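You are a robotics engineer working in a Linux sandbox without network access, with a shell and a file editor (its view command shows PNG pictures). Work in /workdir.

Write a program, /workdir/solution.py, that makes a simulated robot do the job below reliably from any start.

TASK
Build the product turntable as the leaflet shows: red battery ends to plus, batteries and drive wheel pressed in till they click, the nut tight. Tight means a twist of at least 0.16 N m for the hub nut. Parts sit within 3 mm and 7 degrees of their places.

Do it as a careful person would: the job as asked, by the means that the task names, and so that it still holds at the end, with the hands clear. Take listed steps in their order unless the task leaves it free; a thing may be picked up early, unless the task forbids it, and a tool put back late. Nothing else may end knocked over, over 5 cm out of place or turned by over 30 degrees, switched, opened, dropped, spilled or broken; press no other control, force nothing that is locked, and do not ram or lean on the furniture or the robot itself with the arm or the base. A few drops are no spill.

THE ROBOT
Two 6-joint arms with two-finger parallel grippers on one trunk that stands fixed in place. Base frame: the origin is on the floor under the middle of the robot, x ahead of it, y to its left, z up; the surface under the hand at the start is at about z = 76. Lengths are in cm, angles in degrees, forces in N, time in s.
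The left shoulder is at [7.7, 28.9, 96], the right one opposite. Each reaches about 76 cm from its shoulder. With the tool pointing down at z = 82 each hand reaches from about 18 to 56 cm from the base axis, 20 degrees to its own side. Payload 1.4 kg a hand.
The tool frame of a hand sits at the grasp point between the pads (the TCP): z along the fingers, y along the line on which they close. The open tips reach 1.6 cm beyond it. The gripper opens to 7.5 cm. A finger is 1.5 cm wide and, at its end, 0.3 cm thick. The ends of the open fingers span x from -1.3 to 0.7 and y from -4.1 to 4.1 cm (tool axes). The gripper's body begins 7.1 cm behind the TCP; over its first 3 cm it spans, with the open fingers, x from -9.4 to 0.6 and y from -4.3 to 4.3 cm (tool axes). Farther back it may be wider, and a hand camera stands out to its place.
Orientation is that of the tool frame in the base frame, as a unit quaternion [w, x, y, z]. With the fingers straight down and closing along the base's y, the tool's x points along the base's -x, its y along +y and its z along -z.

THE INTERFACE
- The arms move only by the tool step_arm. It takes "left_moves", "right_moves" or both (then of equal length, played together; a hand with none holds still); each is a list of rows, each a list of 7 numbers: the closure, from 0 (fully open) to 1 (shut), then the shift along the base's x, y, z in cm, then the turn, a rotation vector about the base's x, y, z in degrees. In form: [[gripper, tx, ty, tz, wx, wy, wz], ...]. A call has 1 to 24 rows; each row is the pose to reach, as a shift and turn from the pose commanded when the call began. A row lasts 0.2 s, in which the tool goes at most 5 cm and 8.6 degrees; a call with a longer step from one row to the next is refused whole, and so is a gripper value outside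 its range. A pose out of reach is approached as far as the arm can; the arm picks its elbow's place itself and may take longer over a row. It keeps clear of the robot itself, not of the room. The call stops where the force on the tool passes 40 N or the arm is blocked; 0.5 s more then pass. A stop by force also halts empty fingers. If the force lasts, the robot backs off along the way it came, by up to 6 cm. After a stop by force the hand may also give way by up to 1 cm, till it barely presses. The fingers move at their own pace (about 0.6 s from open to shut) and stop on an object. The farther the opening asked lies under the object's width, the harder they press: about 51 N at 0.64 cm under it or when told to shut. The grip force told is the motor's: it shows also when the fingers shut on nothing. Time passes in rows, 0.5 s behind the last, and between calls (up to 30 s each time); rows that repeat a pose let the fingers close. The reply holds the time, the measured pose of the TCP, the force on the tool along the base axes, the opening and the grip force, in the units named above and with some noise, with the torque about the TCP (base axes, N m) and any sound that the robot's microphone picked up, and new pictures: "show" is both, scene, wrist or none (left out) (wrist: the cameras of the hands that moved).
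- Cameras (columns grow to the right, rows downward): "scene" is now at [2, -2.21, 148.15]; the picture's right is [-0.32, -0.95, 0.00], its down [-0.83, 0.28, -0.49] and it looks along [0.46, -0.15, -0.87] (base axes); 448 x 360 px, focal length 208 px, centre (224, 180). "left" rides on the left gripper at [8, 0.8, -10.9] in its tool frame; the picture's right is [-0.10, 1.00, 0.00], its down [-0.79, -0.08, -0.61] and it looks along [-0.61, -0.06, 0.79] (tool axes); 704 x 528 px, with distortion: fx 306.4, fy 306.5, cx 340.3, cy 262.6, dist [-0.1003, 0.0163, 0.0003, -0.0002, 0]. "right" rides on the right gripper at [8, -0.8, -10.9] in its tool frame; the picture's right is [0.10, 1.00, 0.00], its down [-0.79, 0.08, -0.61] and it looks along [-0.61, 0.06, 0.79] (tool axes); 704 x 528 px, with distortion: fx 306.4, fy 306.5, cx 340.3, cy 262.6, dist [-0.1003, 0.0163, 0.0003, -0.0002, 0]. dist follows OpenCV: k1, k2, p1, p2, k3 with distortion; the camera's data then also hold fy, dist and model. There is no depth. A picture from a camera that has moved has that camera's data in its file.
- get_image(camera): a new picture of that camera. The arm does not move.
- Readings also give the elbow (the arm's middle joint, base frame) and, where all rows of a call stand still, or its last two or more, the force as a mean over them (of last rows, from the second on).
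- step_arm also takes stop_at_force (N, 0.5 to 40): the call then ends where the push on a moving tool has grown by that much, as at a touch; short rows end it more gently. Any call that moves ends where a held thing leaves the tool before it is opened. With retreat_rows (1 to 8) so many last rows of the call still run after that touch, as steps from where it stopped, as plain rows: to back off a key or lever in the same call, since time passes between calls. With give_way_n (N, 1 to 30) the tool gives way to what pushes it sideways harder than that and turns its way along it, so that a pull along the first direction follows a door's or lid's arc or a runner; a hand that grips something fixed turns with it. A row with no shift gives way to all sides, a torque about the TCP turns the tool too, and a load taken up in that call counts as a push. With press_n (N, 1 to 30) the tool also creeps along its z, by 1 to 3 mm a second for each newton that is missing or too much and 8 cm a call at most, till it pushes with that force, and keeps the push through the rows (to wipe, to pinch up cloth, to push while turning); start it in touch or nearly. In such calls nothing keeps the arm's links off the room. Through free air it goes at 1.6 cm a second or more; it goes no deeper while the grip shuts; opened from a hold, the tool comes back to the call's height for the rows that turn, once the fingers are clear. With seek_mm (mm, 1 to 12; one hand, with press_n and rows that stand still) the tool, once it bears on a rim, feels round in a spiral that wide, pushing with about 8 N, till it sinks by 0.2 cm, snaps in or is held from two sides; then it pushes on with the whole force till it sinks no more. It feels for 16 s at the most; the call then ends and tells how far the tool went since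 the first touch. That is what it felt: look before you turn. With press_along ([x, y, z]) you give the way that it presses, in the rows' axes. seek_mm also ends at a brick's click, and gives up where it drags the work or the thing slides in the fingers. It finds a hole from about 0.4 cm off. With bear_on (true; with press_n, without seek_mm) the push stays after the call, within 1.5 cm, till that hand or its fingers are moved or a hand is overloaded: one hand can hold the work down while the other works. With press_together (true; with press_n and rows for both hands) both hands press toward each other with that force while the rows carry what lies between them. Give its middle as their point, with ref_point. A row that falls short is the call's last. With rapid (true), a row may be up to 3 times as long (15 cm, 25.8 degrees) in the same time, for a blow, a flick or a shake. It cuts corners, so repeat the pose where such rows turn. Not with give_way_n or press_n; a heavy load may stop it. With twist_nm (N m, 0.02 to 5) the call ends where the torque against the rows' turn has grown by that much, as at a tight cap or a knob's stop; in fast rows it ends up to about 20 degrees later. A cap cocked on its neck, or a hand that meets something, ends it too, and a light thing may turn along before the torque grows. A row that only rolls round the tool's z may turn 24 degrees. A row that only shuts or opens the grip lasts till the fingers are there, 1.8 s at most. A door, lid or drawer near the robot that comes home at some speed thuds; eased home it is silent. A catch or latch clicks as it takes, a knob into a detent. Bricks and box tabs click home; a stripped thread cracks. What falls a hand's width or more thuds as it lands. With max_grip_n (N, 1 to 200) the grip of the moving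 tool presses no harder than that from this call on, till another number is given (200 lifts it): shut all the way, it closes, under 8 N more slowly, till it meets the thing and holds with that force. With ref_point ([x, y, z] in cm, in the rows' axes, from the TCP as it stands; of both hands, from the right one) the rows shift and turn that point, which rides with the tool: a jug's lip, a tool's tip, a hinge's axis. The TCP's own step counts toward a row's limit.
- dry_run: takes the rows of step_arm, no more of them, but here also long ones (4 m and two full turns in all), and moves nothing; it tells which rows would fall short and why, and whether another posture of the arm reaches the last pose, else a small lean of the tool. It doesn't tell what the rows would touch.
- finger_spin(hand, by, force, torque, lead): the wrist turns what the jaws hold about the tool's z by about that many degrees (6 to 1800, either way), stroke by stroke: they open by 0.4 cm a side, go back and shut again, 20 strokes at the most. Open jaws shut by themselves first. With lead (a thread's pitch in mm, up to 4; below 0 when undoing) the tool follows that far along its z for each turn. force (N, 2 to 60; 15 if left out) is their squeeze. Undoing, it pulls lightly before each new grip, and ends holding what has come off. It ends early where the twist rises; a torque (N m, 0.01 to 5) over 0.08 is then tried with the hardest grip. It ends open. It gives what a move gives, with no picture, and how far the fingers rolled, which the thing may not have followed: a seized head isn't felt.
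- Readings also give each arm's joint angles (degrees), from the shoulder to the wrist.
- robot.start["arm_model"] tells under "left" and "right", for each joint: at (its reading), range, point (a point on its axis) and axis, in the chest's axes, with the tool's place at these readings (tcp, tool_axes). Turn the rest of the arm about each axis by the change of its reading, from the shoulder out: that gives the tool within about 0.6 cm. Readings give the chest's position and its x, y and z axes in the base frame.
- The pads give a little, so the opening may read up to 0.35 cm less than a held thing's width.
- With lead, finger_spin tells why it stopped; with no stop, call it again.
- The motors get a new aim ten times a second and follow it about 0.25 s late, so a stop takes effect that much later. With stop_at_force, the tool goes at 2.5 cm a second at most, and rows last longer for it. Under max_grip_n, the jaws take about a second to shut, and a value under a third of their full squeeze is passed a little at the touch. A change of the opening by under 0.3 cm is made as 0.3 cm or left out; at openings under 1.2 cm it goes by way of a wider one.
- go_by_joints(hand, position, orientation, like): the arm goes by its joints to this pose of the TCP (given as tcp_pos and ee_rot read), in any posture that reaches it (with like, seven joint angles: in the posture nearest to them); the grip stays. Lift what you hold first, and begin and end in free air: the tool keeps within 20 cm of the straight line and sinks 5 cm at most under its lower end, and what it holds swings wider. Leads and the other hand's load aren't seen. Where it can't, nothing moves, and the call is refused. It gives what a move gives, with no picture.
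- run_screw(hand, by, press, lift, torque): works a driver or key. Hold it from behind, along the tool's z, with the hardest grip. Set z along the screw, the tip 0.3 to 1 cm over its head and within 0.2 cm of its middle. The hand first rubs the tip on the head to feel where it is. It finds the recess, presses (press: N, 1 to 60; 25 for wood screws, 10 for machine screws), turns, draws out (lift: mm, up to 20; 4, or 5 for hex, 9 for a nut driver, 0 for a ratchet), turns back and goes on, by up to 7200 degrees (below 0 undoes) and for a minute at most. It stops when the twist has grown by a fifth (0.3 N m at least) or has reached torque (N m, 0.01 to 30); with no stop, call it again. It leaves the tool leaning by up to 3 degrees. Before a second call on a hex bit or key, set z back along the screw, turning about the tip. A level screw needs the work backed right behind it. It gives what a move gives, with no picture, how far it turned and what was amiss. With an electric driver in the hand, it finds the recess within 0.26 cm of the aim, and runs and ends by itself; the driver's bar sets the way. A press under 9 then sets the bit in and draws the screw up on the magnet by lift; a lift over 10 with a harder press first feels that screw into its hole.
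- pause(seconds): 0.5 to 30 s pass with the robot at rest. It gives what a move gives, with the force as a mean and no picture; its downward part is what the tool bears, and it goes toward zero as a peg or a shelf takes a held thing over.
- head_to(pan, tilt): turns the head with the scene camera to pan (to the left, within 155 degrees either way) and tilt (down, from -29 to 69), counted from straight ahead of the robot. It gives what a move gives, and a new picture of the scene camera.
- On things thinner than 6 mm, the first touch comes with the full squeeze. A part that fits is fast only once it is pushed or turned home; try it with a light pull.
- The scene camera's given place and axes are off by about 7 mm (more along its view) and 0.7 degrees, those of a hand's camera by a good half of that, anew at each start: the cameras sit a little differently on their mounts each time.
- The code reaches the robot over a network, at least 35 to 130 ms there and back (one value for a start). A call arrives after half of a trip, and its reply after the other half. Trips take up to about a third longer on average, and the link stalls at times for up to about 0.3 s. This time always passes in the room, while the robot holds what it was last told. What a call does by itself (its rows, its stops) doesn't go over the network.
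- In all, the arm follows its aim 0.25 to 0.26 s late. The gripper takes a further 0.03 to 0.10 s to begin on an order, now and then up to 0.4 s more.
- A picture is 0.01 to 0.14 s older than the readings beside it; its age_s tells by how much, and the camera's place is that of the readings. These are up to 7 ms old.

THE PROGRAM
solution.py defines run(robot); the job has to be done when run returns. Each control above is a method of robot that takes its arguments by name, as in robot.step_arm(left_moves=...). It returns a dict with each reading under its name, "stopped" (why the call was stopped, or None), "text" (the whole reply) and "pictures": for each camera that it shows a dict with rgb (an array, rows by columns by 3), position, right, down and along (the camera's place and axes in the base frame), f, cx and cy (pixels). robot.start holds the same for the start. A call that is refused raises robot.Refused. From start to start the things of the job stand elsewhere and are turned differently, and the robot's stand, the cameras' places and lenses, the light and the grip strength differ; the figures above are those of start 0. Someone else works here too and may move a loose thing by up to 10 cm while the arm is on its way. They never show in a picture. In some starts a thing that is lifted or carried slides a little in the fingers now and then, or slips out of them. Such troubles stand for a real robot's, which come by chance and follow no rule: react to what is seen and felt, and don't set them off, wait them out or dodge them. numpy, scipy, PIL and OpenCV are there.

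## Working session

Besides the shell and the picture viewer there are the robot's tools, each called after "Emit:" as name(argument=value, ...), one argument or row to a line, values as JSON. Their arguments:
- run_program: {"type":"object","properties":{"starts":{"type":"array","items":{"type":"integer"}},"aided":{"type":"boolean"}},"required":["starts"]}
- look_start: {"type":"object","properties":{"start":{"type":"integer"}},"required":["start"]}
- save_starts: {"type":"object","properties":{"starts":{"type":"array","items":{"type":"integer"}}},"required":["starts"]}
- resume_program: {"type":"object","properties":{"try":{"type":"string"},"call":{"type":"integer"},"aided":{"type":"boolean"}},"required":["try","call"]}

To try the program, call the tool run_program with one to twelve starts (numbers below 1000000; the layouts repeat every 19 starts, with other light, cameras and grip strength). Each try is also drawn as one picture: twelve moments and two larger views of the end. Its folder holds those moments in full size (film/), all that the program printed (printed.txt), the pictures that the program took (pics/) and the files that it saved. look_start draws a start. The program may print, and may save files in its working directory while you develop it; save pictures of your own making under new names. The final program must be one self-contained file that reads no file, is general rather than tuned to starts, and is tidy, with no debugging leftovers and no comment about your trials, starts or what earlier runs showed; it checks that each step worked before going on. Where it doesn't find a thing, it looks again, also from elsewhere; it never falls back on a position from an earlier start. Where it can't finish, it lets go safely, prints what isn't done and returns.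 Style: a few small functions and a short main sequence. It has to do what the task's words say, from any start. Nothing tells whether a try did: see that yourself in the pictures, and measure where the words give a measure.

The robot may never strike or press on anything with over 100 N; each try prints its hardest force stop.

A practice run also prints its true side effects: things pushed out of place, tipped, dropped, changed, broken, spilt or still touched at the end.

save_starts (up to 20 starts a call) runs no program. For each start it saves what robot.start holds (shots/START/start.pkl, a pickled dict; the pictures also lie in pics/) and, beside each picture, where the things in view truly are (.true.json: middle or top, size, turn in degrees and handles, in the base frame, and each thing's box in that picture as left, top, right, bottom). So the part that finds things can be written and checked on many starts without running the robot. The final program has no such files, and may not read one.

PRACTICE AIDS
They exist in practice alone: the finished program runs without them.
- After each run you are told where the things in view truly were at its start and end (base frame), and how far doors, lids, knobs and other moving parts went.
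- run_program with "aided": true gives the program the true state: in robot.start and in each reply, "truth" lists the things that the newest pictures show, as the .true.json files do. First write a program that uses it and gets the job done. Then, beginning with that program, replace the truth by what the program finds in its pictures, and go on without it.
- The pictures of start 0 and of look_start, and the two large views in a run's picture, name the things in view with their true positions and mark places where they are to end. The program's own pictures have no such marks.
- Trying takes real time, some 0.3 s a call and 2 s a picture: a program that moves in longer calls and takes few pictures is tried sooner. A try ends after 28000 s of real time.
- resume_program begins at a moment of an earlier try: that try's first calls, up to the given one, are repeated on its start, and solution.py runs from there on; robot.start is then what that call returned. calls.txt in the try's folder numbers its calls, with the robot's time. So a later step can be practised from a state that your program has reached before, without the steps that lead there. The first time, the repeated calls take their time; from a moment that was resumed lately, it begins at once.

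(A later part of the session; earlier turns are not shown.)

```bash
cd /workdir && ls runs | tail -12 && wc -l src/*.py dev.py
```

```text
036_start91
036_start92
036_start93
036_start94
037_start100
037_start105
037_start106
037_start112
037_start113
037_start96
037_start98
037_start99
   96 src/a_geom.py
  193 src/b_view.py
   54 src/c_chain.py
   54 src/c_gripper.py
  135 src/d_models.py
   68 src/d_sorts.py
  161 src/e_find.py
  216 src/f_arm.py
   64 src/g_calibrate.py
  183 src/h_bench.py
   68 src/i_plan.py
  246 src/j_handle.py
   81 src/k_nut.py
   73 src/z_main.py
   74 dev.py
 1766 total
```

```bash
cd /workdir && cat src/j_handle.py
```

```text
# ---------------------------------------------------------------- taking, carrying and fitting a part

def backed(T, distance):
    return T @ pose(-Z * distance)


class Doubt:
    """How far a held part may truly lie from where it is seen, mostly along the camera's ray: a cloud of weighted errors."""

    def __init__(self, seat, ray, across):
        errors = RANDOM.normal(0, across, (4000, 3)) + RANDOM.normal(0, 0.22, (4000, 1)) * ray
        self.errors, self.weights = errors * RANDOM.choice([1, 1, 1, 1, 2], (4000, 1)), np.ones(4000) / 4000
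        self.seat, self.down = seat, None

    def best_aim(self):
        aims = -RANDOM.choice(self.errors, 300, p=self.weights) * [1, 1, 0]
        return aims[(np.exp(-norm((aims[:, None] + self.errors)[..., :2], axis=2) ** 2 / 0.03) @ self.weights).argmax()]

    def weigh(self, misfits):
        self.weights *= np.exp(-0.5 * misfits ** 2) + 0.02
        self.weights /= self.weights.sum()

    def landed(self, aim, place, axis):
        """Learn from the place, counted from its seat, at which the part is seen held up. Returns the chance that it is in.
        A lying part that is caught by one end tips up there, and one that is over the stud is pushed aside by it."""
        funnel, way = np.array(self.seat.funnel), self.seat.T[:3, 2]
        self.errors += RANDOM.normal(0, 0.015, self.errors.shape)
        places = place + self.errors + RANDOM.normal(0, 0.045, self.errors.shape)
        misses, heights = places * [1, 1, 0], places[:, 2]
        if way[2] < 0.5:
            lengthwise, slope = misses @ way, axis[2] * np.sign(axis @ way)
            tipped = np.maximum(slope * np.sign(lengthwise), 0) * (abs(lengthwise) > funnel[0, 0])
            misses, heights = (misses + np.outer(lengthwise, way)) / 2, heights + tipped * self.seat.kind.shape.top
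            self.weigh((abs(slope) - tipped) / 0.07)
        self.weigh((heights - np.interp(norm(misses, axis=1), *funnel.T)) / 0.11)
        if place[2] < funnel[-1, 1] - 0.7:
            self.weigh(norm((place - aim + 0.7 * beyond(aim + self.errors, self.seat.play))[:, :2], axis=1) / 0.12)
            self.errors -= beyond(place + self.errors, self.seat.play)
        self.down = heights < funnel[0, 1] + min(0.45, (funnel[1, 1] - funnel[0, 1]) / 2)
        return self.weights @ self.down

    def not_in(self):
        self.weigh(2.0 * self.down)


class Hand:
    """An arm at work on one part. hold is the part's pose in the tool's axes while it is held."""

    def __init__(self, bench, part, carry):
        self.bench, self.part, self.shape, self.name = bench, part, part.shape, part.kind.name
        self.carry, self.arm, self.grip, self.hold, self.view = carry, carry.arm, carry.grip, None, None
        self.standoff = TIP + 0.6 - apply(inv(self.grip.T), self.shape.points)[:, 2].min()
        part.pose = carry.start

    def see_part(self):
        """Find the part anew before the open fingers. Returns the tool's pose for taking it."""
        T, quality = refit(self.arm.look(), self.shape, self.part.pose, 1.2, [0.3] * 3 + [0.3 if self.shape.shiny else 2] * 3)
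        log('see_part', round(quality, 2), (T - self.part.pose)[:3, 3], round(angle(T[:3, 2], self.part.pose[:3, 2]), 1))
        if quality < 0.26:
            raise Trouble(f"the {self.name} isn't where it was")
        self.part.pose = T
        return T @ self.grip.T

    def take(self):
        arm, grip = self.arm, self.grip
        arm.other.park()
        arm.travel(backed(self.part.pose @ grip.T, self.standoff + 2), grip.width + ROOM)
        arm.settle(backed(self.see_part(), self.standoff), 0.2)
        goal = self.see_part()
        arm.settle(backed(goal, self.standoff - 0.2), 0.12)
        arm.straight(goal)
        with suppress(Trouble):
            arm.settle(goal, 0.15)
        log('at part', gap(goal, arm.pose), arm.force)
        if norm(gap(goal, arm.pose)[:3]) > 0.6:
            raise Trouble(f"the fingers don't get round the {self.name}")
        middle = (inv(arm.pose) @ self.part.pose)[:3, 3]
        arm.set_opening(0, max_grip_n=self.part.kind.squeeze)
        log('width', arm.width, grip.width)
        self.check_width()
        self.hold = pose(middle * [1, 0, 1], grip.T[:3, :3].T)
        arm.load = apply(self.hold, self.shape.points)
        arm.straight(moved(arm.pose, Z * 4))
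        self.see_hold(arm.look(), least_shift=0)

    def check_width(self):
        if not -0.55 < self.arm.width - self.grip.width < 0.25:
            raise Trouble(f"the {self.name} isn't held as it should be")

    def fit_hold(self, view, expected):
        """The pose of the held part in a picture, and the quality of that fit. Steel mirrors what is around it,
        so a tilt of it has to show plainly. A part that is nearly hidden is taken to be where it is expected."""
        product, closing, shiny = self.bench.product, self.hold[1, :3], self.shape.shiny
        solids = solids_at(self.arm.pose, finger_solids(self.arm.width)) + solids_at(product.pose, product.solids)
        model, ray, fits = self.shape.among(solids_at(inv(expected), solids)).edges, unit((expected - view.T)[:3, 3]), []
        if len(model(apply(inv(expected), view.T[:3, 3]))) < 18:
            return expected, 1.0
        for tilt, farther in ((0, 0), (0, -0.6), (0, 0.6), (-8, 0), (8, 0), (-18, 0), (18, 0)):
            start = moved(expected @ turned(closing * tilt), ray * farther)
            slack = np.r_[0.1 - 0.05 * abs(closing), (0.5 + 1.5 * abs(closing)) * (0.03 if shiny and not tilt else 1)]
            for guess in [start] + ranked(view, model, [start], 1):
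                T, quality = fit_pose([view], model, guess, slack, (4, 3, 2, 2))
                fits.append((T, quality - 0.08 * (guess is not start) - (0.25 if shiny else 0.1) * (tilt != 0) - 0.2 * (farther != 0)))
        return best_of(fits)

    def see_hold(self, view, least_shift=0.15):
        """Find how the part sits in the fingers, and mask it in the view. Its distance from the camera, which a picture
        tells poorly, is kept unless it has shifted."""
        self.check_width()
        tool, gripper, view.hidden = self.arm.pose, view.hidden, np.zeros_like(view.hidden)
        T, quality = self.fit_hold(view, tool @ self.hold)
        log('hold', round(quality, 2), gap(self.hold, inv(tool) @ T), (inv(tool) @ T)[:3, 3])
        if quality < 0.3:
            raise Trouble(f"the {self.name} has shifted in the fingers")
        shift, ray = (T - tool @ self.hold)[:3, 3], unit((T - view.T)[:3, 3])
        if norm(np.cross(shift, ray)) < least_shift:
            T = moved(T, -ray * (shift @ ray))
        self.hold, self.part.pose, self.view, view.hidden = inv(tool) @ T, T, view, gripper
        view.hide(self.part.points())

    def look_down(self, at_base=True):
        view = self.arm.look()
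        self.see_hold(view)
        if at_base and not self.bench.see_base(view):
            raise Trouble("the base isn't where it was")

    def tool_for(self, T):
        """The tool's pose that brings the part to the pose T in the base."""
        return self.bench.product.pose @ T @ inv(self.hold)

    def offset(self, T):
        return (inv(self.bench.product.pose) @ self.part.pose - T)[:3, 3]

    def lookout(self, over):
        """A pose in the free air near this one from which the camera sees the base. The platter hides it from right above."""
        arm, product, view = self.arm, self.bench.product, copy(self.view)

        def shown(T):
            view.T = T @ arm.mount
            return in_picture(view, product.pose, product.bare_edges)[2].mean() + min(arm.chain.room(arm.joints(T)), 4) / 20

        aside = [over @ pose([x, y, 0]) for x in (-4, -1, 2, 5) for y in (14, -14)] if self.shape is PLATTER else [over]
        return max((moved(T, Z * arm.lift_needed(T)) for T in aside), key=shown)

    def check_hold(self, T):
        arm = self.arm
        cost = arm.costs(self.tool_for(T)[None], self.bench.obstacles(self.part) - Z * 0.6, LEVEL, arm.width, arm.width)[0]
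        if not np.isfinite(cost) or norm(gap(inv(self.grip.T), self.hold)[3:]) > 14:
            raise Trouble(f"the {self.name} is held askew")

    def bring(self, T, hover):
        """Carry the part over the pose T in the base."""
        self.arm.travel(self.lookout(self.tool_for(moved(T, Z * hover))))
        self.look_down()
        self.check_hold(T)
        self.arm.travel(self.tool_for(moved(T, Z * (hover + 0.4))))

    def hover(self, T):
        """Hold the part at the pose T in the base, as the hand's camera sees both."""
        self.arm.glide([self.tool_for(T)])
        for _ in range(4):
            self.look_down(at_base=self.shape is not PLATTER)
            miss = gap(self.arm.pose, self.tool_for(T))
            log('miss', self.offset(T), miss[3:], rel_truth(self.name))
            if norm(miss[:3]) > 2:
                self.arm.travel(self.tool_for(T))
            self.arm.settle(self.tool_for(T), 0.11)
            if norm(miss[:3]) < 0.5 and norm(miss[3:]) < 2.5:
                return
        raise Trouble(f"the {self.name} doesn't come to rest over its place")

    def feel_in(self, T, seat):
        """Lower the part to the pose T in the base. Where it is held up, lift it and try the likeliest spot; where that is unclear,
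        feel the height of the seat's rim for comparison. Returns whether it went in."""
        arm, product, hidden, rim = self.arm, self.bench.product, self.shape is PLATTER, seat.funnel[1][1]
        tool, drifts = (T @ inv(self.hold))[:3, :3], [np.zeros(3)] * 2
        doubt = Doubt(seat, tool @ unit((self.hold - arm.mount)[:3, 3]), 0.18 if hidden else 0.08)
        height, unclear = seat.funnel[-1][1] + 0.6, False
        for _ in range(20 if hidden else 10):
            aim = moved(T, unit(tool[:, 1] * [1, 1, 0]) * 0.45 if unclear else doubt.best_aim() - np.mean(drifts, axis=0))
            self.hover(moved(aim, Z * height))
            arm.heard = ""
            arm.sink(self.tool_for(aim), height, lowest=-1.6)
            self.look_down(at_base=not hidden)
            place = self.offset(T)
            chance = doubt.landed((aim - T)[:3, 3], place, self.part.pose[:3, 2] @ product.pose[:3, :3])
            log('peck', _, self.name, 'aim', (aim - T)[:2, 3], 'at', place, 'chance %.2f' % chance, 'err', doubt.weights @ doubt.errors, 'ray', tool @ unit((self.hold - arm.mount)[:3, 3]), rel_truth(self.name))
            if "snap" in arm.heard or (chance > 0.78 and not seat.press):
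                return True
            if chance > 0.45 and seat.press:
                if arm.press_till_click(self.part.pose[:3, 3], seat.press):
                    return True
                doubt.not_in()
            drifts.append(self.offset(aim).clip(-0.3, 0.3) * [1, 1, 0] * (not hidden))
            height, unclear = max(place[2] + rim * (chance > 0.3), rim - 0.2) + 0.55, chance > 0.3 and not (unclear or seat.press)
            arm.glide([moved(arm.pose, Z * (height - place[2]))])
            self.check_hold(T)
        return False

    def fit(self, seat):
        """Take the part to its seat and check it there: by its click, or else by eye."""
        T = inv(self.bench.product.pose) @ self.carry.end
        self.take()
        for _ in range(2):
            self.bring(T, seat.funnel[-1][1] + 0.6)
            if self.feel_in(T, seat):
                self.let_go()
                if seat.press:
                    return self.bench.add(self.part, T)
                if self.bench.confirm(self.arm, self.part, T):
                    return None
                raise Trouble(f"the {self.name} doesn't sit right")
        raise Trouble(f"the {self.name} doesn't go into its place")

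    def set_down(self, T):
        """Lower the part onto the board, where it is to have about the pose T."""
        goal = T @ self.grip.T
        goal = moved(goal, (T - goal @ self.hold)[:3, 3])
        self.arm.travel(moved(goal, Z * 1.5))
        self.check_width()
        self.arm.sink(goal, 1.5, lowest=-2.2)
        self.part.pose = self.arm.pose @ self.hold

    def relay(self):
        self.take()
        self.set_down(self.carry.end)
        self.let_go()

    def let_go(self):
        arm, self.hold = self.arm, None
        arm.relax()
        arm.set_opening(max(arm.width + LEAST_ROOM * arm.closure, self.grip.width + LEAST_ROOM))
        arm.load = NOTHING
        arm.straight(backed(arm.pose, self.standoff + 1))

    def give_up(self):
        """Get the hand free. What it still holds goes back to where it was taken from."""
        if self.hold is not None:
            self.part.pose = self.arm.pose @ self.hold
            with suppress(Trouble):
                if self.arm.width > 0.5:
                    self.set_down(self.carry.start)
        with suppress(Trouble):
            self.let_go()
```

```bash
cd /workdir && cat src/z_main.py src/k_nut.py src/h_bench.py src/i_plan.py src/d_sorts.py
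```

```text
# ---------------------------------------------------------------- the job

def fit_next(bench, seat):
    """Get a part into a seat. After a mishap, free the hand, look where things are and try another way."""
    mishaps = 0
    for _ in range(14):
        part, hand = easiest_part(bench, seat.kind, mishaps), None
        try:
            bench.locate(part)
            hand = Hand(bench, part, plan(bench, part, seat, mishaps))
            if hand.carry.to_seat:
                return hand.fit(seat)
            hand.relay()
        except Trouble as trouble:
            print(f"Trying again: {trouble}.")
            mishaps += 1
            if hand:
                hand.give_up()
            bench.locate_base()
            if hand and norm((part.pose - bench.product.pose @ seat.T)[:2, 3]) < 2:
                part.pose = bench.product.pose @ seat.T
                if not seat.press and bench.confirm(hand.arm, part, seat.T):
                    return None
    raise Trouble(f"the {seat.kind.name} could not be fitted")


def free_hand(arm):
    """Open fingers that are shut, and take the hand away."""
    with suppress(Trouble):
        if arm.closure == 1:
            arm.relax()
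            arm.set_opening(arm.width + ROOM)
        arm.park()


def tighten(bench, seat):
    """Tighten the nut that has been put on, and see that it has run down. If it has come off instead, put it on again."""
    wrench = Wrench(bench)
    for _ in range(4):
        try:
            arm = wrench.turn_till_tight()
            if bench.confirm(arm, bench.take_back(NUTS), pose(Z * NUT_HOME)):
                return
            raise Trouble("the hub nut is stiff but not seen down on the hub")
        except Trouble as trouble:
            print(f"Trying again: {trouble}.")
            for arm in bench.arms:
                free_hand(arm)
            bench.locate_base()
            nut, arm = bench.take_back(NUTS), bench.nearest_first(bench.product.pose[:3, 3])[0]
            if not bench.confirm(arm, nut, wrench.nut()):
                wrench.turns = 0
                if not bench.confirm(arm, nut, seat.T):
                    fit_next(bench, seat)
    raise Trouble("the hub nut could not be tightened")


def run(robot):
    bench, to_do = Bench(robot), list(SEATS)
    try:
        bench.set_up()
        while to_do:
            fit_next(bench, to_do[0])
            if to_do[0].kind is NUTS:
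                tighten(bench, to_do[0])
            to_do.pop(0)
        print("The turntable is built.")
    except Trouble as trouble:
        print(f"Stopped: {trouble}. Not done: {', '.join(seat.kind.name for seat in to_do)}.")
    for arm in bench.arms:
        free_hand(arm)


# ---------------------------------------------------------------- tightening the nut

NUT_LOOSE, NUT_HOME, NUT_PITCH = 8.0, 7.28, 0.125
TURNING_GRIPS = grips(UPRIGHT, 2.95, 0.25, (0, 8, 16, 24, 32))
TURNING_OPENING, TIGHT = 5.5, 0.18


def longest_stroke(bench):
    """The arm and the tool's poses in the nut's axes, 10 degrees apart and clockwise, for the best stroke round the hub."""
    strokes, hub, obstacles = [], bench.product.pose @ pose(Z * NUT_LOOSE), bench.obstacles()
    obstacles = obstacles[norm(obstacles - hub[:3, 3], axis=1) > 1.8]
    for arm in bench.arms:
        for grip in TURNING_GRIPS:
            circle = np.array([turned(Z * -turn) @ grip.T for turn in range(0, 360, 10)])
            costs = arm.costs(hub @ circle, obstacles, LEVEL, grip.width, TURNING_OPENING, 2)
            for first in range(36):
                run = np.roll(costs, -first)[:19]
                run = run[:np.cumprod(run < 4).sum()]
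                if len(run) > 3:
                    strokes.append((len(run) / (1 + run.mean()), arm, np.roll(circle, -first, 0)[:len(run)]))
    if not strokes:
        raise Trouble("no arm can turn the hub nut")
    return max(strokes, key=lambda stroke: stroke[0])[1:]


def twist(arm, hub):
    """The torque that the hand feels about the hub's axis."""
    return (arm.moment + np.cross((arm.pose - hub)[:3, 3] / 100, arm.force)) @ hub[:3, 2]


class Wrench:
    """Turns the nut stroke by stroke, and keeps count of the turns and of the twists felt while the nut ran free."""

    def __init__(self, bench):
        self.bench, self.turns, self.free = bench, 0, {}

    def nut(self):
        return pose(Z * max(NUT_HOME, NUT_LOOSE - self.turns * NUT_PITCH))

    def stroke(self, arm, hub, poses):
        """Turn the gripped nut through one stroke. Returns True as soon as it has twisted back twice running."""
        stride, firm = 3 if self.turns < 4.5 else 1, 0
        for first in range(1, len(poses), stride):
            steps, free = poses[first:first + stride], self.free.setdefault((arm.side, (first - 1) // 3), [])
            arm.glide(moved(hub, -Z * (0.45 if self.turns < 1.5 else 0.1)) @ steps, pace=2)
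            self.turns += len(steps) / 36
            log('tw', round(self.turns, 2), round(twist(arm, hub), 2), len(free) and round(np.median(free), 2), arm.force)
            if free and twist(arm, hub) > np.median(free) + TIGHT:
                firm += 1
            else:
                firm = 0
                free.append(twist(arm, hub))
            if firm == 2:
                return True
        return False

    def turn_till_tight(self):
        bench, product, tight = self.bench, self.bench.product, False
        arm, poses = longest_stroke(bench)
        log('stroke', arm.side, len(poses), round(angle(poses[0][:3, 2], -Z)))
        arm.other.park()
        arm.travel(product.pose @ pose(Z * (NUT_LOOSE + 3.5)) @ poses[0], TURNING_OPENING)
        while not tight:
            if self.turns > 9:
                raise Trouble("the hub nut doesn't get tight")
            if not bench.see_base(arm.look()):
                raise Trouble("the base isn't where it was")
            hub = product.pose @ self.nut()
            arm.straight(hub @ poses[0])
            arm.settle(hub @ poses[0], 0.15)
            arm.set_opening(0, max_grip_n=38)
            if not 2.4 < arm.width < 3.2:
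                raise Trouble("the hub nut isn't between the fingers")
            tight = self.stroke(arm, hub, poses)
            log('turns %.2f' % self.turns, arm.width, tr('hub nut', 'turntable base'))
            arm.relax()
            arm.set_opening(TURNING_OPENING)
            arm.glide([backed(arm.pose, 3)] if tight else moved(hub, Z) @ poses[::-1], pace=3)
        return arm


# ---------------------------------------------------------------- knowing where things are

# What a camera looks at, as an offset from a centre (mirrored for the right arm), and by how much it turns for it.
CLOSE_LOOKS = [((0, 0), 0), ((-2, 2), 55), ((-2, 2), -55)]
SURVEY = CLOSE_LOOKS + [((-9, 16), 0), ((5, 20), 0), ((15, 6), 0)]
WIDE_SURVEY = [((-12, 2), -30), ((-10, 20), 30), ((-4, 34), 0), ((12, 30), -30), ((6, 14), 30), ((20, 12), 0), ((18, -2), 30)]


class Bench:
    """The arms, the product, and the parts that still lie about."""

    def __init__(self, robot):
        self.robot, self.product, self.board, self.ribs = robot, Product(), None, NOTHING
        self.arms = left, right = Arm(robot, "left"), Arm(robot, "right")
        left.other, right.other = right, left
        self.loose = [Part(kind) for kind in PARTS]

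    def obstacles(self, but=None):
        return np.vstack([self.product.points(), self.ribs] + [part.points() for part in self.loose if part is not but and part.pose is not None])

    def nearest_first(self, point):
        return sorted(self.arms, key=lambda arm: norm(arm.chain.foot - point))

    def look_at(self, arm, target, turn, distance, obstacles, floor):
        """A view of the target, from the arm's side or turned from there. None if the arm has no place to look from."""
        wish = rot(Z * turn) @ unit((target - arm.chain.foot) * [1, 1, 0]) * 0.5 - Z
        cost, T = arm.vantage(target, wish, distance, obstacles, floor)
        if np.isfinite(cost):
            arm.other.park()
            with suppress(Trouble):
                arm.travel(T, OPEN)
            return arm.look()

    def look_around(self, arm, centre, looks):
        views = [self.look_at(arm, centre + [x, y * arm.sign, 1], turn, 27, NOTHING, FREE_AIR + 0.5) for (x, y), turn in looks]
        return [view for view in views if view]

    def leads(self):
        """Where to search for the base: at what the head's camera spots, and then all along the bench."""
        for pan in (0, 20, -20):
            for arm in self.arms:
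                arm.park()
            view = View(self.robot.head_to(pan=pan, tilt=55)["pictures"]["scene"])
            yield from base_spots(view, self.product, np.array([46, 0, LEVEL]), 26)
        yield from (np.array([38, y, LEVEL]) for y in (0, 20, -20))

    def set_up(self):
        for centre in self.leads():
            try:
                return self.survey(centre)
            except Trouble as trouble:
                print(f"Looking again: {trouble}.")
        raise Trouble("the base wasn't found")

    def survey(self, centre):
        """Calibrate both arms on the base, and find the parts and the bare board."""
        self.product.pose, all_views = None, []
        for arm in self.arms:
            arm.errors, arm.seen = np.zeros(9), []
        for arm in self.nearest_first(centre):
            views = self.look_around(arm, centre, SURVEY)
            calibrate(arm, views, self.product, centre)
            all_views += views
        views, centre = [view.arm.place_view(view) for view in all_views], self.product.pose[:3, 3]
        self.find_parts(views, self.loose, centre, 42, LEVEL)
        self.board, self.ribs = find_boards(views, centre)

    def find_parts(self, views, parts, centre, reach, level):
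        """Give each of these parts the free place at which the views agree best that one of its kind lies."""
        seen = {}
        for part in parts:
            part.pose = None
        for part in parts:
            kind = part.kind
            if kind.name not in seen:
                seen[kind.name] = [s for view in views for s in sightings(view, kind, centre, reach, level)]
            free = [s for s in seen[kind.name] if not self.is_known(s) and (level > LEVEL or not self.on_base(s.T))]
            support, T = max((agreed(s, free, kind.shape) for s in free), key=lambda entry: entry[0], default=(0, None))
            part.pose = T if support > 0.9 else None
            log('found', kind.name, round(support, 2), T is not None and T[:3, 3], T is not None and T[:3, 2])

    def on_base(self, T):
        return norm((T - self.product.pose)[:2, 3]) < 7.5

    def is_known(self, sighting):
        """Whether a sighting falls on a part whose place is known already."""
        known = [(part.pose, part.shape.radius - 1) for part in self.loose if part.pose is not None]
        known += [(self.product.pose @ T, 0) for _, T in self.product.fitted]
        return any(off_ray(sighting, T[:3, 3]) < max(1.4, radius) for T, radius in known)

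    def see_base(self, view):
        """Update the base's pose from a view. Returns whether it shows."""
        T, quality = find_base(view, self.product, [self.product.pose], 1.5)
        if quality < 0.5:
            T, quality = search_base(view, self.product, self.product.pose[:3, 3], 16)
        log('base', round(quality, 2), None if T is None else gap(self.product.pose, T))
        if quality >= 0.5:
            self.product.pose = pose(T[:3, 3], swing(self.product.pose[:3, 2], T[:3, 2]) @ self.product.pose[:3, :3]) if self.product.covered() else T
        return quality >= 0.5

    def locate_base(self):
        centre = self.product.pose[:3, 3]
        for look in SURVEY:
            for arm in self.nearest_first(centre):
                if any(self.see_base(view) for view in self.look_around(arm, centre, [look])):
                    return
        raise Trouble("the base wasn't found again")

    def inspect(self, part):
        """Look at a part closely from two sides. Returns whether it is there."""
        kind, target, views, seen = part.kind, part.pose[:3, 3], [], []
        level = min(target[2] - kind.shape.resting_height(part.pose[:3, 2]), LEVEL + (7.5 if self.on_base(part.pose) else 0.8))
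        target = np.r_[target[:2], level + kind.shape.resting_height(part.pose[:3, 2])]
        for turn in RANDOM.uniform(-20, 20) + np.array([-45, 45, 0]):
            view = len(seen) < 2 and self.look_at(self.nearest_first(target)[0], target, turn, 17 + 0.8 * kind.shape.radius, self.obstacles(), target[2] + 2)
            if view:
                found = [s for s in sightings(view, kind, target, 5 + kind.shape.radius, level, 8) if off_ray(s, target) < 2.5]
                log('inspect', kind.name, [(s.T[:3, 3], s.T[:3, 2], round(s.quality, 2)) for s in found])
                seen += sorted(found, key=lambda s: off_ray(s, target) / 5 - s.quality)[:1]
                views.append(view)
        T, quality = fused(seen, views, kind.shape) if seen else (None, 0)
        log('fused', T is not None and T[:3, 3], T is not None and T[:3, 2], round(quality, 2), tr(kind.name, near=target))
        if quality > 0.35:
            part.pose = T
        return quality > 0.35

    def locate(self, part):
        """Find a part's exact pose. If it isn't where it was, search around there, then all over the bench, then in the product."""
        if part.pose is not None and self.inspect(part):
            return
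        base, top = self.product.pose[:3, 3], LEVEL + (4.9 if self.product.covered() else 1)
        last = base if part.pose is None else np.r_[part.pose[:2, 3], LEVEL]
        for centre, arms, looks, reach, level in ((last, 1, CLOSE_LOOKS, 18, LEVEL), (base, 2, WIDE_SURVEY, 48, LEVEL), (base, 2, CLOSE_LOOKS, 9, top)):
            views = [view for arm in self.nearest_first(centre)[:arms] for view in self.look_around(arm, centre, looks)]
            self.find_parts(views, [part], centre, reach, level)
            if part.pose is not None and self.inspect(part):
                return
        part.pose = None
        raise Trouble(f"the {part.kind.name} wasn't found")

    def resting_places(self, part):
        """A few places on the bare board, well apart, that have room for this part."""
        (points, room), places = self.board, []
        room = np.minimum(room, cKDTree(self.obstacles(part)[:, :2]).query(points[:, :2])[0] - 1)
        score = np.where(room > norm(part.shape.profile, axis=1).max() + 0.7, np.minimum(room, 4.5) - 0.04 * norm(points[:, :2] - [35, 0], axis=1), -np.inf)
        while len(places) < 5 and np.isfinite(score.max(initial=-np.inf)):
            places.append(points[score.argmax()])
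            score[norm(points - places[-1], axis=1) < 7] = -np.inf
        return places

    def add(self, part, T):
        self.loose.remove(part)
        self.product.fitted.append((part.shape, T))

    def take_back(self, kind):
        """The one part of this kind, counted as loose again if it was the last to be fitted."""
        if self.product.fitted[-1][0] is kind.shape:
            self.loose.append(Part(kind))
            self.loose[-1].pose = self.product.pose @ self.product.fitted.pop()[1]
        return next(part for part in self.loose if part.kind is kind)

    def shows_seated(self, view, shape, T):
        if not view or not self.see_base(view):
            return False
        seen, quality = refit(view, shape.among(solids_at(inv(T), self.product.solids)), self.product.pose @ T, 0.4, [0.15, 0.15, 0.15, 2, 2, 2])
        miss = gap(self.product.pose @ T, seen)
        log('confirm', round(quality, 2), (inv(self.product.pose) @ seen - T)[:3, 3], miss[3:], [rel_truth(k.name) for k in PARTS if k.shape is shape][0])
        off = off_ray(Sighting(seen, quality, view), apply(self.product.pose, T[:3, 3]))
        return quality > (0.3 if shape.shiny else 0.6) and off < 0.3 and norm(miss[3:5]) < 6

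    def confirm(self, arm, part, T):
        """Add a part to the product if it is seen at the pose T in the base, from where the hand is or from two other sides."""
        self.add(part, T)
        target = apply(self.product.pose, T[:3, 3])
        for turn in (None, -50, 50):
            view = arm.look() if turn is None else self.look_at(arm, target, turn, 20, self.obstacles(), FREE_AIR - 2)
            if self.shows_seated(view, part.shape, T):
                return True
        self.product.fitted.pop()
        self.loose.append(part)
        return False


# ---------------------------------------------------------------- choosing arm and grip

ROOM, LEAST_ROOM = 1.2, 0.6  # how much wider than a part the fingers open to take it and to let it go
RELAY = 6  # the cost of setting a part down on the way
Holds = namedtuple("Holds", "costs poses")
Carry = namedtuple("Carry", "arm grip start end to_seat")


def alike(kind, T):
    """The poses in which a part looks as it does at T."""
    up = T[2, :3]
    T = T @ turned(Z * np.degrees(np.arctan2(up[1], up[0])))
    return np.array([T @ turned(X * flip) @ turned(Z * turn) for flip in (0, 180)[:1 + kind.reversible] for turn in range(0, 360, 10)])


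def holds(arms, kind, T, obstacles, room, lift=3, shuffle=0, sight=0.15):
    """For each arm and grip: the lowest cost of holding a part at T that way, and the part's pose for it.
    shuffle lets other holds get a turn; sight is how much it counts that the camera looks down steeply."""
    poses, floor = alike(kind, T), T[2, 3] - kind.shape.resting_height(T[:3, 2])
    costs = np.array([arm.costs(poses @ grip.T, obstacles, floor, grip.width, grip.width + room, lift) + grip.cost / 2
                      + sight * (np.maximum(angle((poses @ grip.T @ arm.mount - poses)[:, :3, 3], Z) - 42, 0) / 10) ** 2
                      for arm in arms for grip in kind.grips])
    costs += min(shuffle, 2.5) * (RANDOM.random((len(costs), 1)) + np.cos(np.linspace(0, 4 * np.pi, len(poses)) + RANDOM.uniform(0, 7)) / 2)
    return Holds(costs.min(1), poses[costs.argmin(1)])


def easiest_part(bench, kind, shuffle):
    """The part of this kind that is easiest to take; first of all one that has been left in the base."""
    def cost(part):
        if part.pose is None:
            return np.inf
        return min(99, holds(bench.arms, kind, part.pose, bench.obstacles(part), ROOM, 3, shuffle).costs.min()) - 100 * bench.on_base(part.pose)

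    return min((part for part in bench.loose if part.kind is kind), key=cost)


def relays(bench, part, fitting):
    """For each way of resting a part on the board: its holds as it is set down, and the cost from there to its seat."""
    kind, obstacles, setting, taking = part.kind, bench.obstacles(part), [], []
    for place in bench.resting_places(part):
        for axis in kind.rests:
            settled = Z if axis[2] > 0.7 else unit(axis * [1, 1, 0])
            let_go, lying = (along(place + Z * kind.shape.resting_height(a), a) for a in (axis, settled))
            setting.append(holds(bench.arms, kind, let_go, obstacles, LEAST_ROOM))
            taking.append(holds(bench.arms, kind, lying, obstacles, ROOM).costs + RELAY + angle(axis, settled) / 15)
    direct = [(costs + fitting.costs).min() for costs in taking]
    return [(here, min(rest, *((costs + there.costs).min() + more for there, more in zip(setting, direct))))
            for here, costs, rest in zip(setting, taking, direct)]


def plan(bench, part, seat, shuffle):
    """The first carry on the easiest way of a part to its seat, which may lead over resting places."""
    kind, obstacles = part.kind, bench.obstacles(part)
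    taking = holds(bench.arms, kind, part.pose, obstacles, ROOM, 3, shuffle)
    fitting = holds(bench.arms, kind, bench.product.pose @ seat.T, obstacles, LEAST_ROOM, seat.funnel[-1][1] + 1.1, shuffle, 1)
    fitting.costs[[seat.side is not None and grip.side is not seat.side for grip in kind.grips] * 2] = np.inf
    ends = [(fitting, 0)]
    if (taking.costs + fitting.costs).min() > RELAY + 2:
        ends += relays(bench, part, fitting)
    costs = np.array([taking.costs + end.costs + rest for end, rest in ends])
    if not np.isfinite(costs.min()):
        raise Trouble(f"no arm can take the {kind.name} to its place")
    to, way = np.unravel_index(costs.argmin(), costs.shape)
    arm, grip = divmod(way, len(kind.grips))
    log('plan', kind.name, 'to', to, bench.arms[arm].side, 'grip', grip, 'take %.1f end %.1f total %.1f direct %.1f' % (taking.costs[way], ends[to][0].costs[way], costs.min(), costs[0].min()), ends[to][0].poses[way][:3, 3], ends[to][0].poses[way][:3, 2])
    return Carry(bench.arms[arm], kind.grips[grip], taking.poses[way], ends[to][0].poses[way], to == 0)


# ---------------------------------------------------------------- how each kind of part is found, held and fitted

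# The patch of colour by which a part is first noticed: where it lies along the part's axis and over the table, and how far off it may lead.
Mark = namedtuple("Mark", "colour radius offset height slide least candidates")
Grip = namedtuple("Grip", "T width side cost")
# postures: the ways that its axis may point as it lies about. rests: those in which it may be let go; from a leaning one it tips over.
Kind = namedtuple("Kind", "name shape mark postures grips rests reversible squeeze", defaults=[200])
# funnel: pairs of how far a part misses its seat and how high over it it is held up then. press: the most N that a click takes.
# side: the only side by which it can be held in there. play: how far it can move sideways once it is over the stud.
Seat = namedtuple("Seat", "kind T funnel press side play", defaults=[0, None, np.inf])
UPRIGHT, HEAD_FIRST, FOOT_FIRST, BY_ENDS = np.eye(4), turned(Y * 90), turned(Y * -90), turned(X * 90)


def grips(side, width, depth, leans, shifts=(0,), cost=0):
    """Tool poses in a part's axes that come from one side, with the fingertips' lowest corner depth beyond the part's middle."""
    found = []
    for lean in sorted({sign * lean for lean in leans for sign in (1, -1)}):
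        R, sign = rot(Y * lean) @ DOWN, -1 if lean > 0 else 1
        corner = X * sign * -max(0.3, TIP_HALF - abs(lean) / 60) - Z * depth
        for shift in shifts:
            found.append(Grip(side @ pose(corner + X * shift - R @ [sign * TIP_HALF, 0, TIP], R), width, side, cost + abs(shift)))
    return found


def flat(step, circle=360):
    return [heading(turn) for turn in range(0, circle, step)]


def leaning(degrees, step):
    return [rot(Z * turn) @ rot(Y * degrees) @ Z for turn in range(0, 360, step)]


BATTERIES = Kind("battery", BATTERY, Mark(RED, 0.7, 1.7, 0.7, 0.5, 0.08, 6), flat(15),
                 [g for side in (HEAD_FIRST, FOOT_FIRST) for g in grips(side, 1.4, 0.42, (0, 10, 20, 30, 38, 45, 51), (0, 0.4, -0.4))]
                 + [g for skew in (0, 13, -13, 26, -26) for g in grips(BY_ENDS @ turned(Z * skew), 5.1, 0.42, (0, 38, 45, 51), cost=2 + abs(skew) / 8)],
                 flat(30), False)
MOTORS = Kind("motor", MOTOR, Mark(GOLD, 0.6, 0.55, 1.2, 1.4, 0.08, 8), [Z] + leaning(28, 60) + flat(24),
              grips(UPRIGHT, 2.5, -0.15, (0, 12, 24, 35)) + grips(UPRIGHT, 2.5, 0.4, (0, 12, 24, 35))
              + [g for side in (HEAD_FIRST, FOOT_FIRST) for g in grips(side, 2.5, 0.6, (0, 12, 24, 35))],
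              [Z] + leaning(20, 45) + flat(45), False)
WHEELS = Kind("drive wheel", WHEEL, Mark(RED, 1.4, 0, 0.55, 0.8, 0.06, 5), [Z], grips(UPRIGHT, 2.7, 0.3, (0, 8, 16, 24, 32)), [Z], True)
ROLLERS = Kind("roller", ROLLER, Mark(YELLOW, 1.0, 0, 1.0, 0.5, 0.08, 7), [Z] + flat(20, 180),
               grips(BY_ENDS, 1.8, 0.15, (0, 18, 34)) + grips(UPRIGHT, 2.0, 0.45, (0, 12, 24, 35, 44, 51), cost=1)
               + grips(HEAD_FIRST, 2.0, 0.55, (0, 12, 24, 35), cost=1), flat(30, 180) + leaning(70, 30), True)
PLATTERS = Kind("platter", PLATTER, Mark(WHITE, 8.5, 0, 1.45, 4, 0.08, 2), [Z], grips(UPRIGHT, 4.4, -0.25, (0, 8, 16, 24, 32)), [Z], False)
NUTS = Kind("hub nut", NUT, Mark(DARK, 0.42, 0.75, 1.4, 0.8, 0.14, 14), [Z, -Z] + leaning(34, 45) + flat(30),
            grips(UPRIGHT, 2.95, 0.55, (0, 8, 16, 24, 32, 40, 48)) + grips(turned(X * 180), 2.95, 0.55, (0, 20, 38, 50)), [Z] + leaning(20, 45) + flat(45), False)
PLINTHS = Kind("plinth", PLINTH, Mark(TEAL, 2.7, 0, 2.15, 2.5, 0.08, 3), [Z], grips(UPRIGHT, 5.4, 0, (0, 10, 20, 30, 38, 45, 51, 57, 63)), [Z] + leaning(20, 45), False, 15)
# The parts in the order in which they are told apart: the plainest to see first.
PARTS = [PLATTERS, PLINTHS, WHEELS, BATTERIES, BATTERIES, ROLLERS, ROLLERS, ROLLERS, MOTORS, NUTS]
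# The leaflet's steps.
SEATS = [*(Seat(BATTERIES, bay @ pose(Z * 1.95, rot(Y * 90)), [(0.13, 0.45), (0.16, 1.15)], press=20) for bay in BAYS),
         Seat(MOTORS, pose(MOTOR_RING + Z * 1.8), [(0.13, 0), (0.15, 0.87)]),
         Seat(WHEELS, pose(MOTOR_RING + Z * 3.7), [(0.16, 0.1), (0.2, 0.8), (0.35, 0.95)], press=28),
         *(Seat(ROLLERS, pocket @ pose(Z * 3.4, rot(Y * 90)), [(0.22, 0.05), (0.25, 0.55)], side=BY_ENDS) for pocket in POCKETS),
         Seat(PLATTERS, pose(Z * 4.9), [(0.08, 0), (0.1, 2.15), (0.5, 2.15), (0.6, 3.7)], play=0.25),
         Seat(NUTS, pose(Z * 8.0), [(0.14, 0), (0.17, 0.67)]),
         Seat(PLINTHS, pose(Z * 7.02), [(0.16, 0), (0.2, 1.48), (0.8, 1.48), (0.9, 3.2)])]


class Part:
    def __init__(self, kind):
        self.kind, self.shape, self.pose = kind, kind.shape, None

    def points(self):
        return apply(self.pose, self.shape.points)
```

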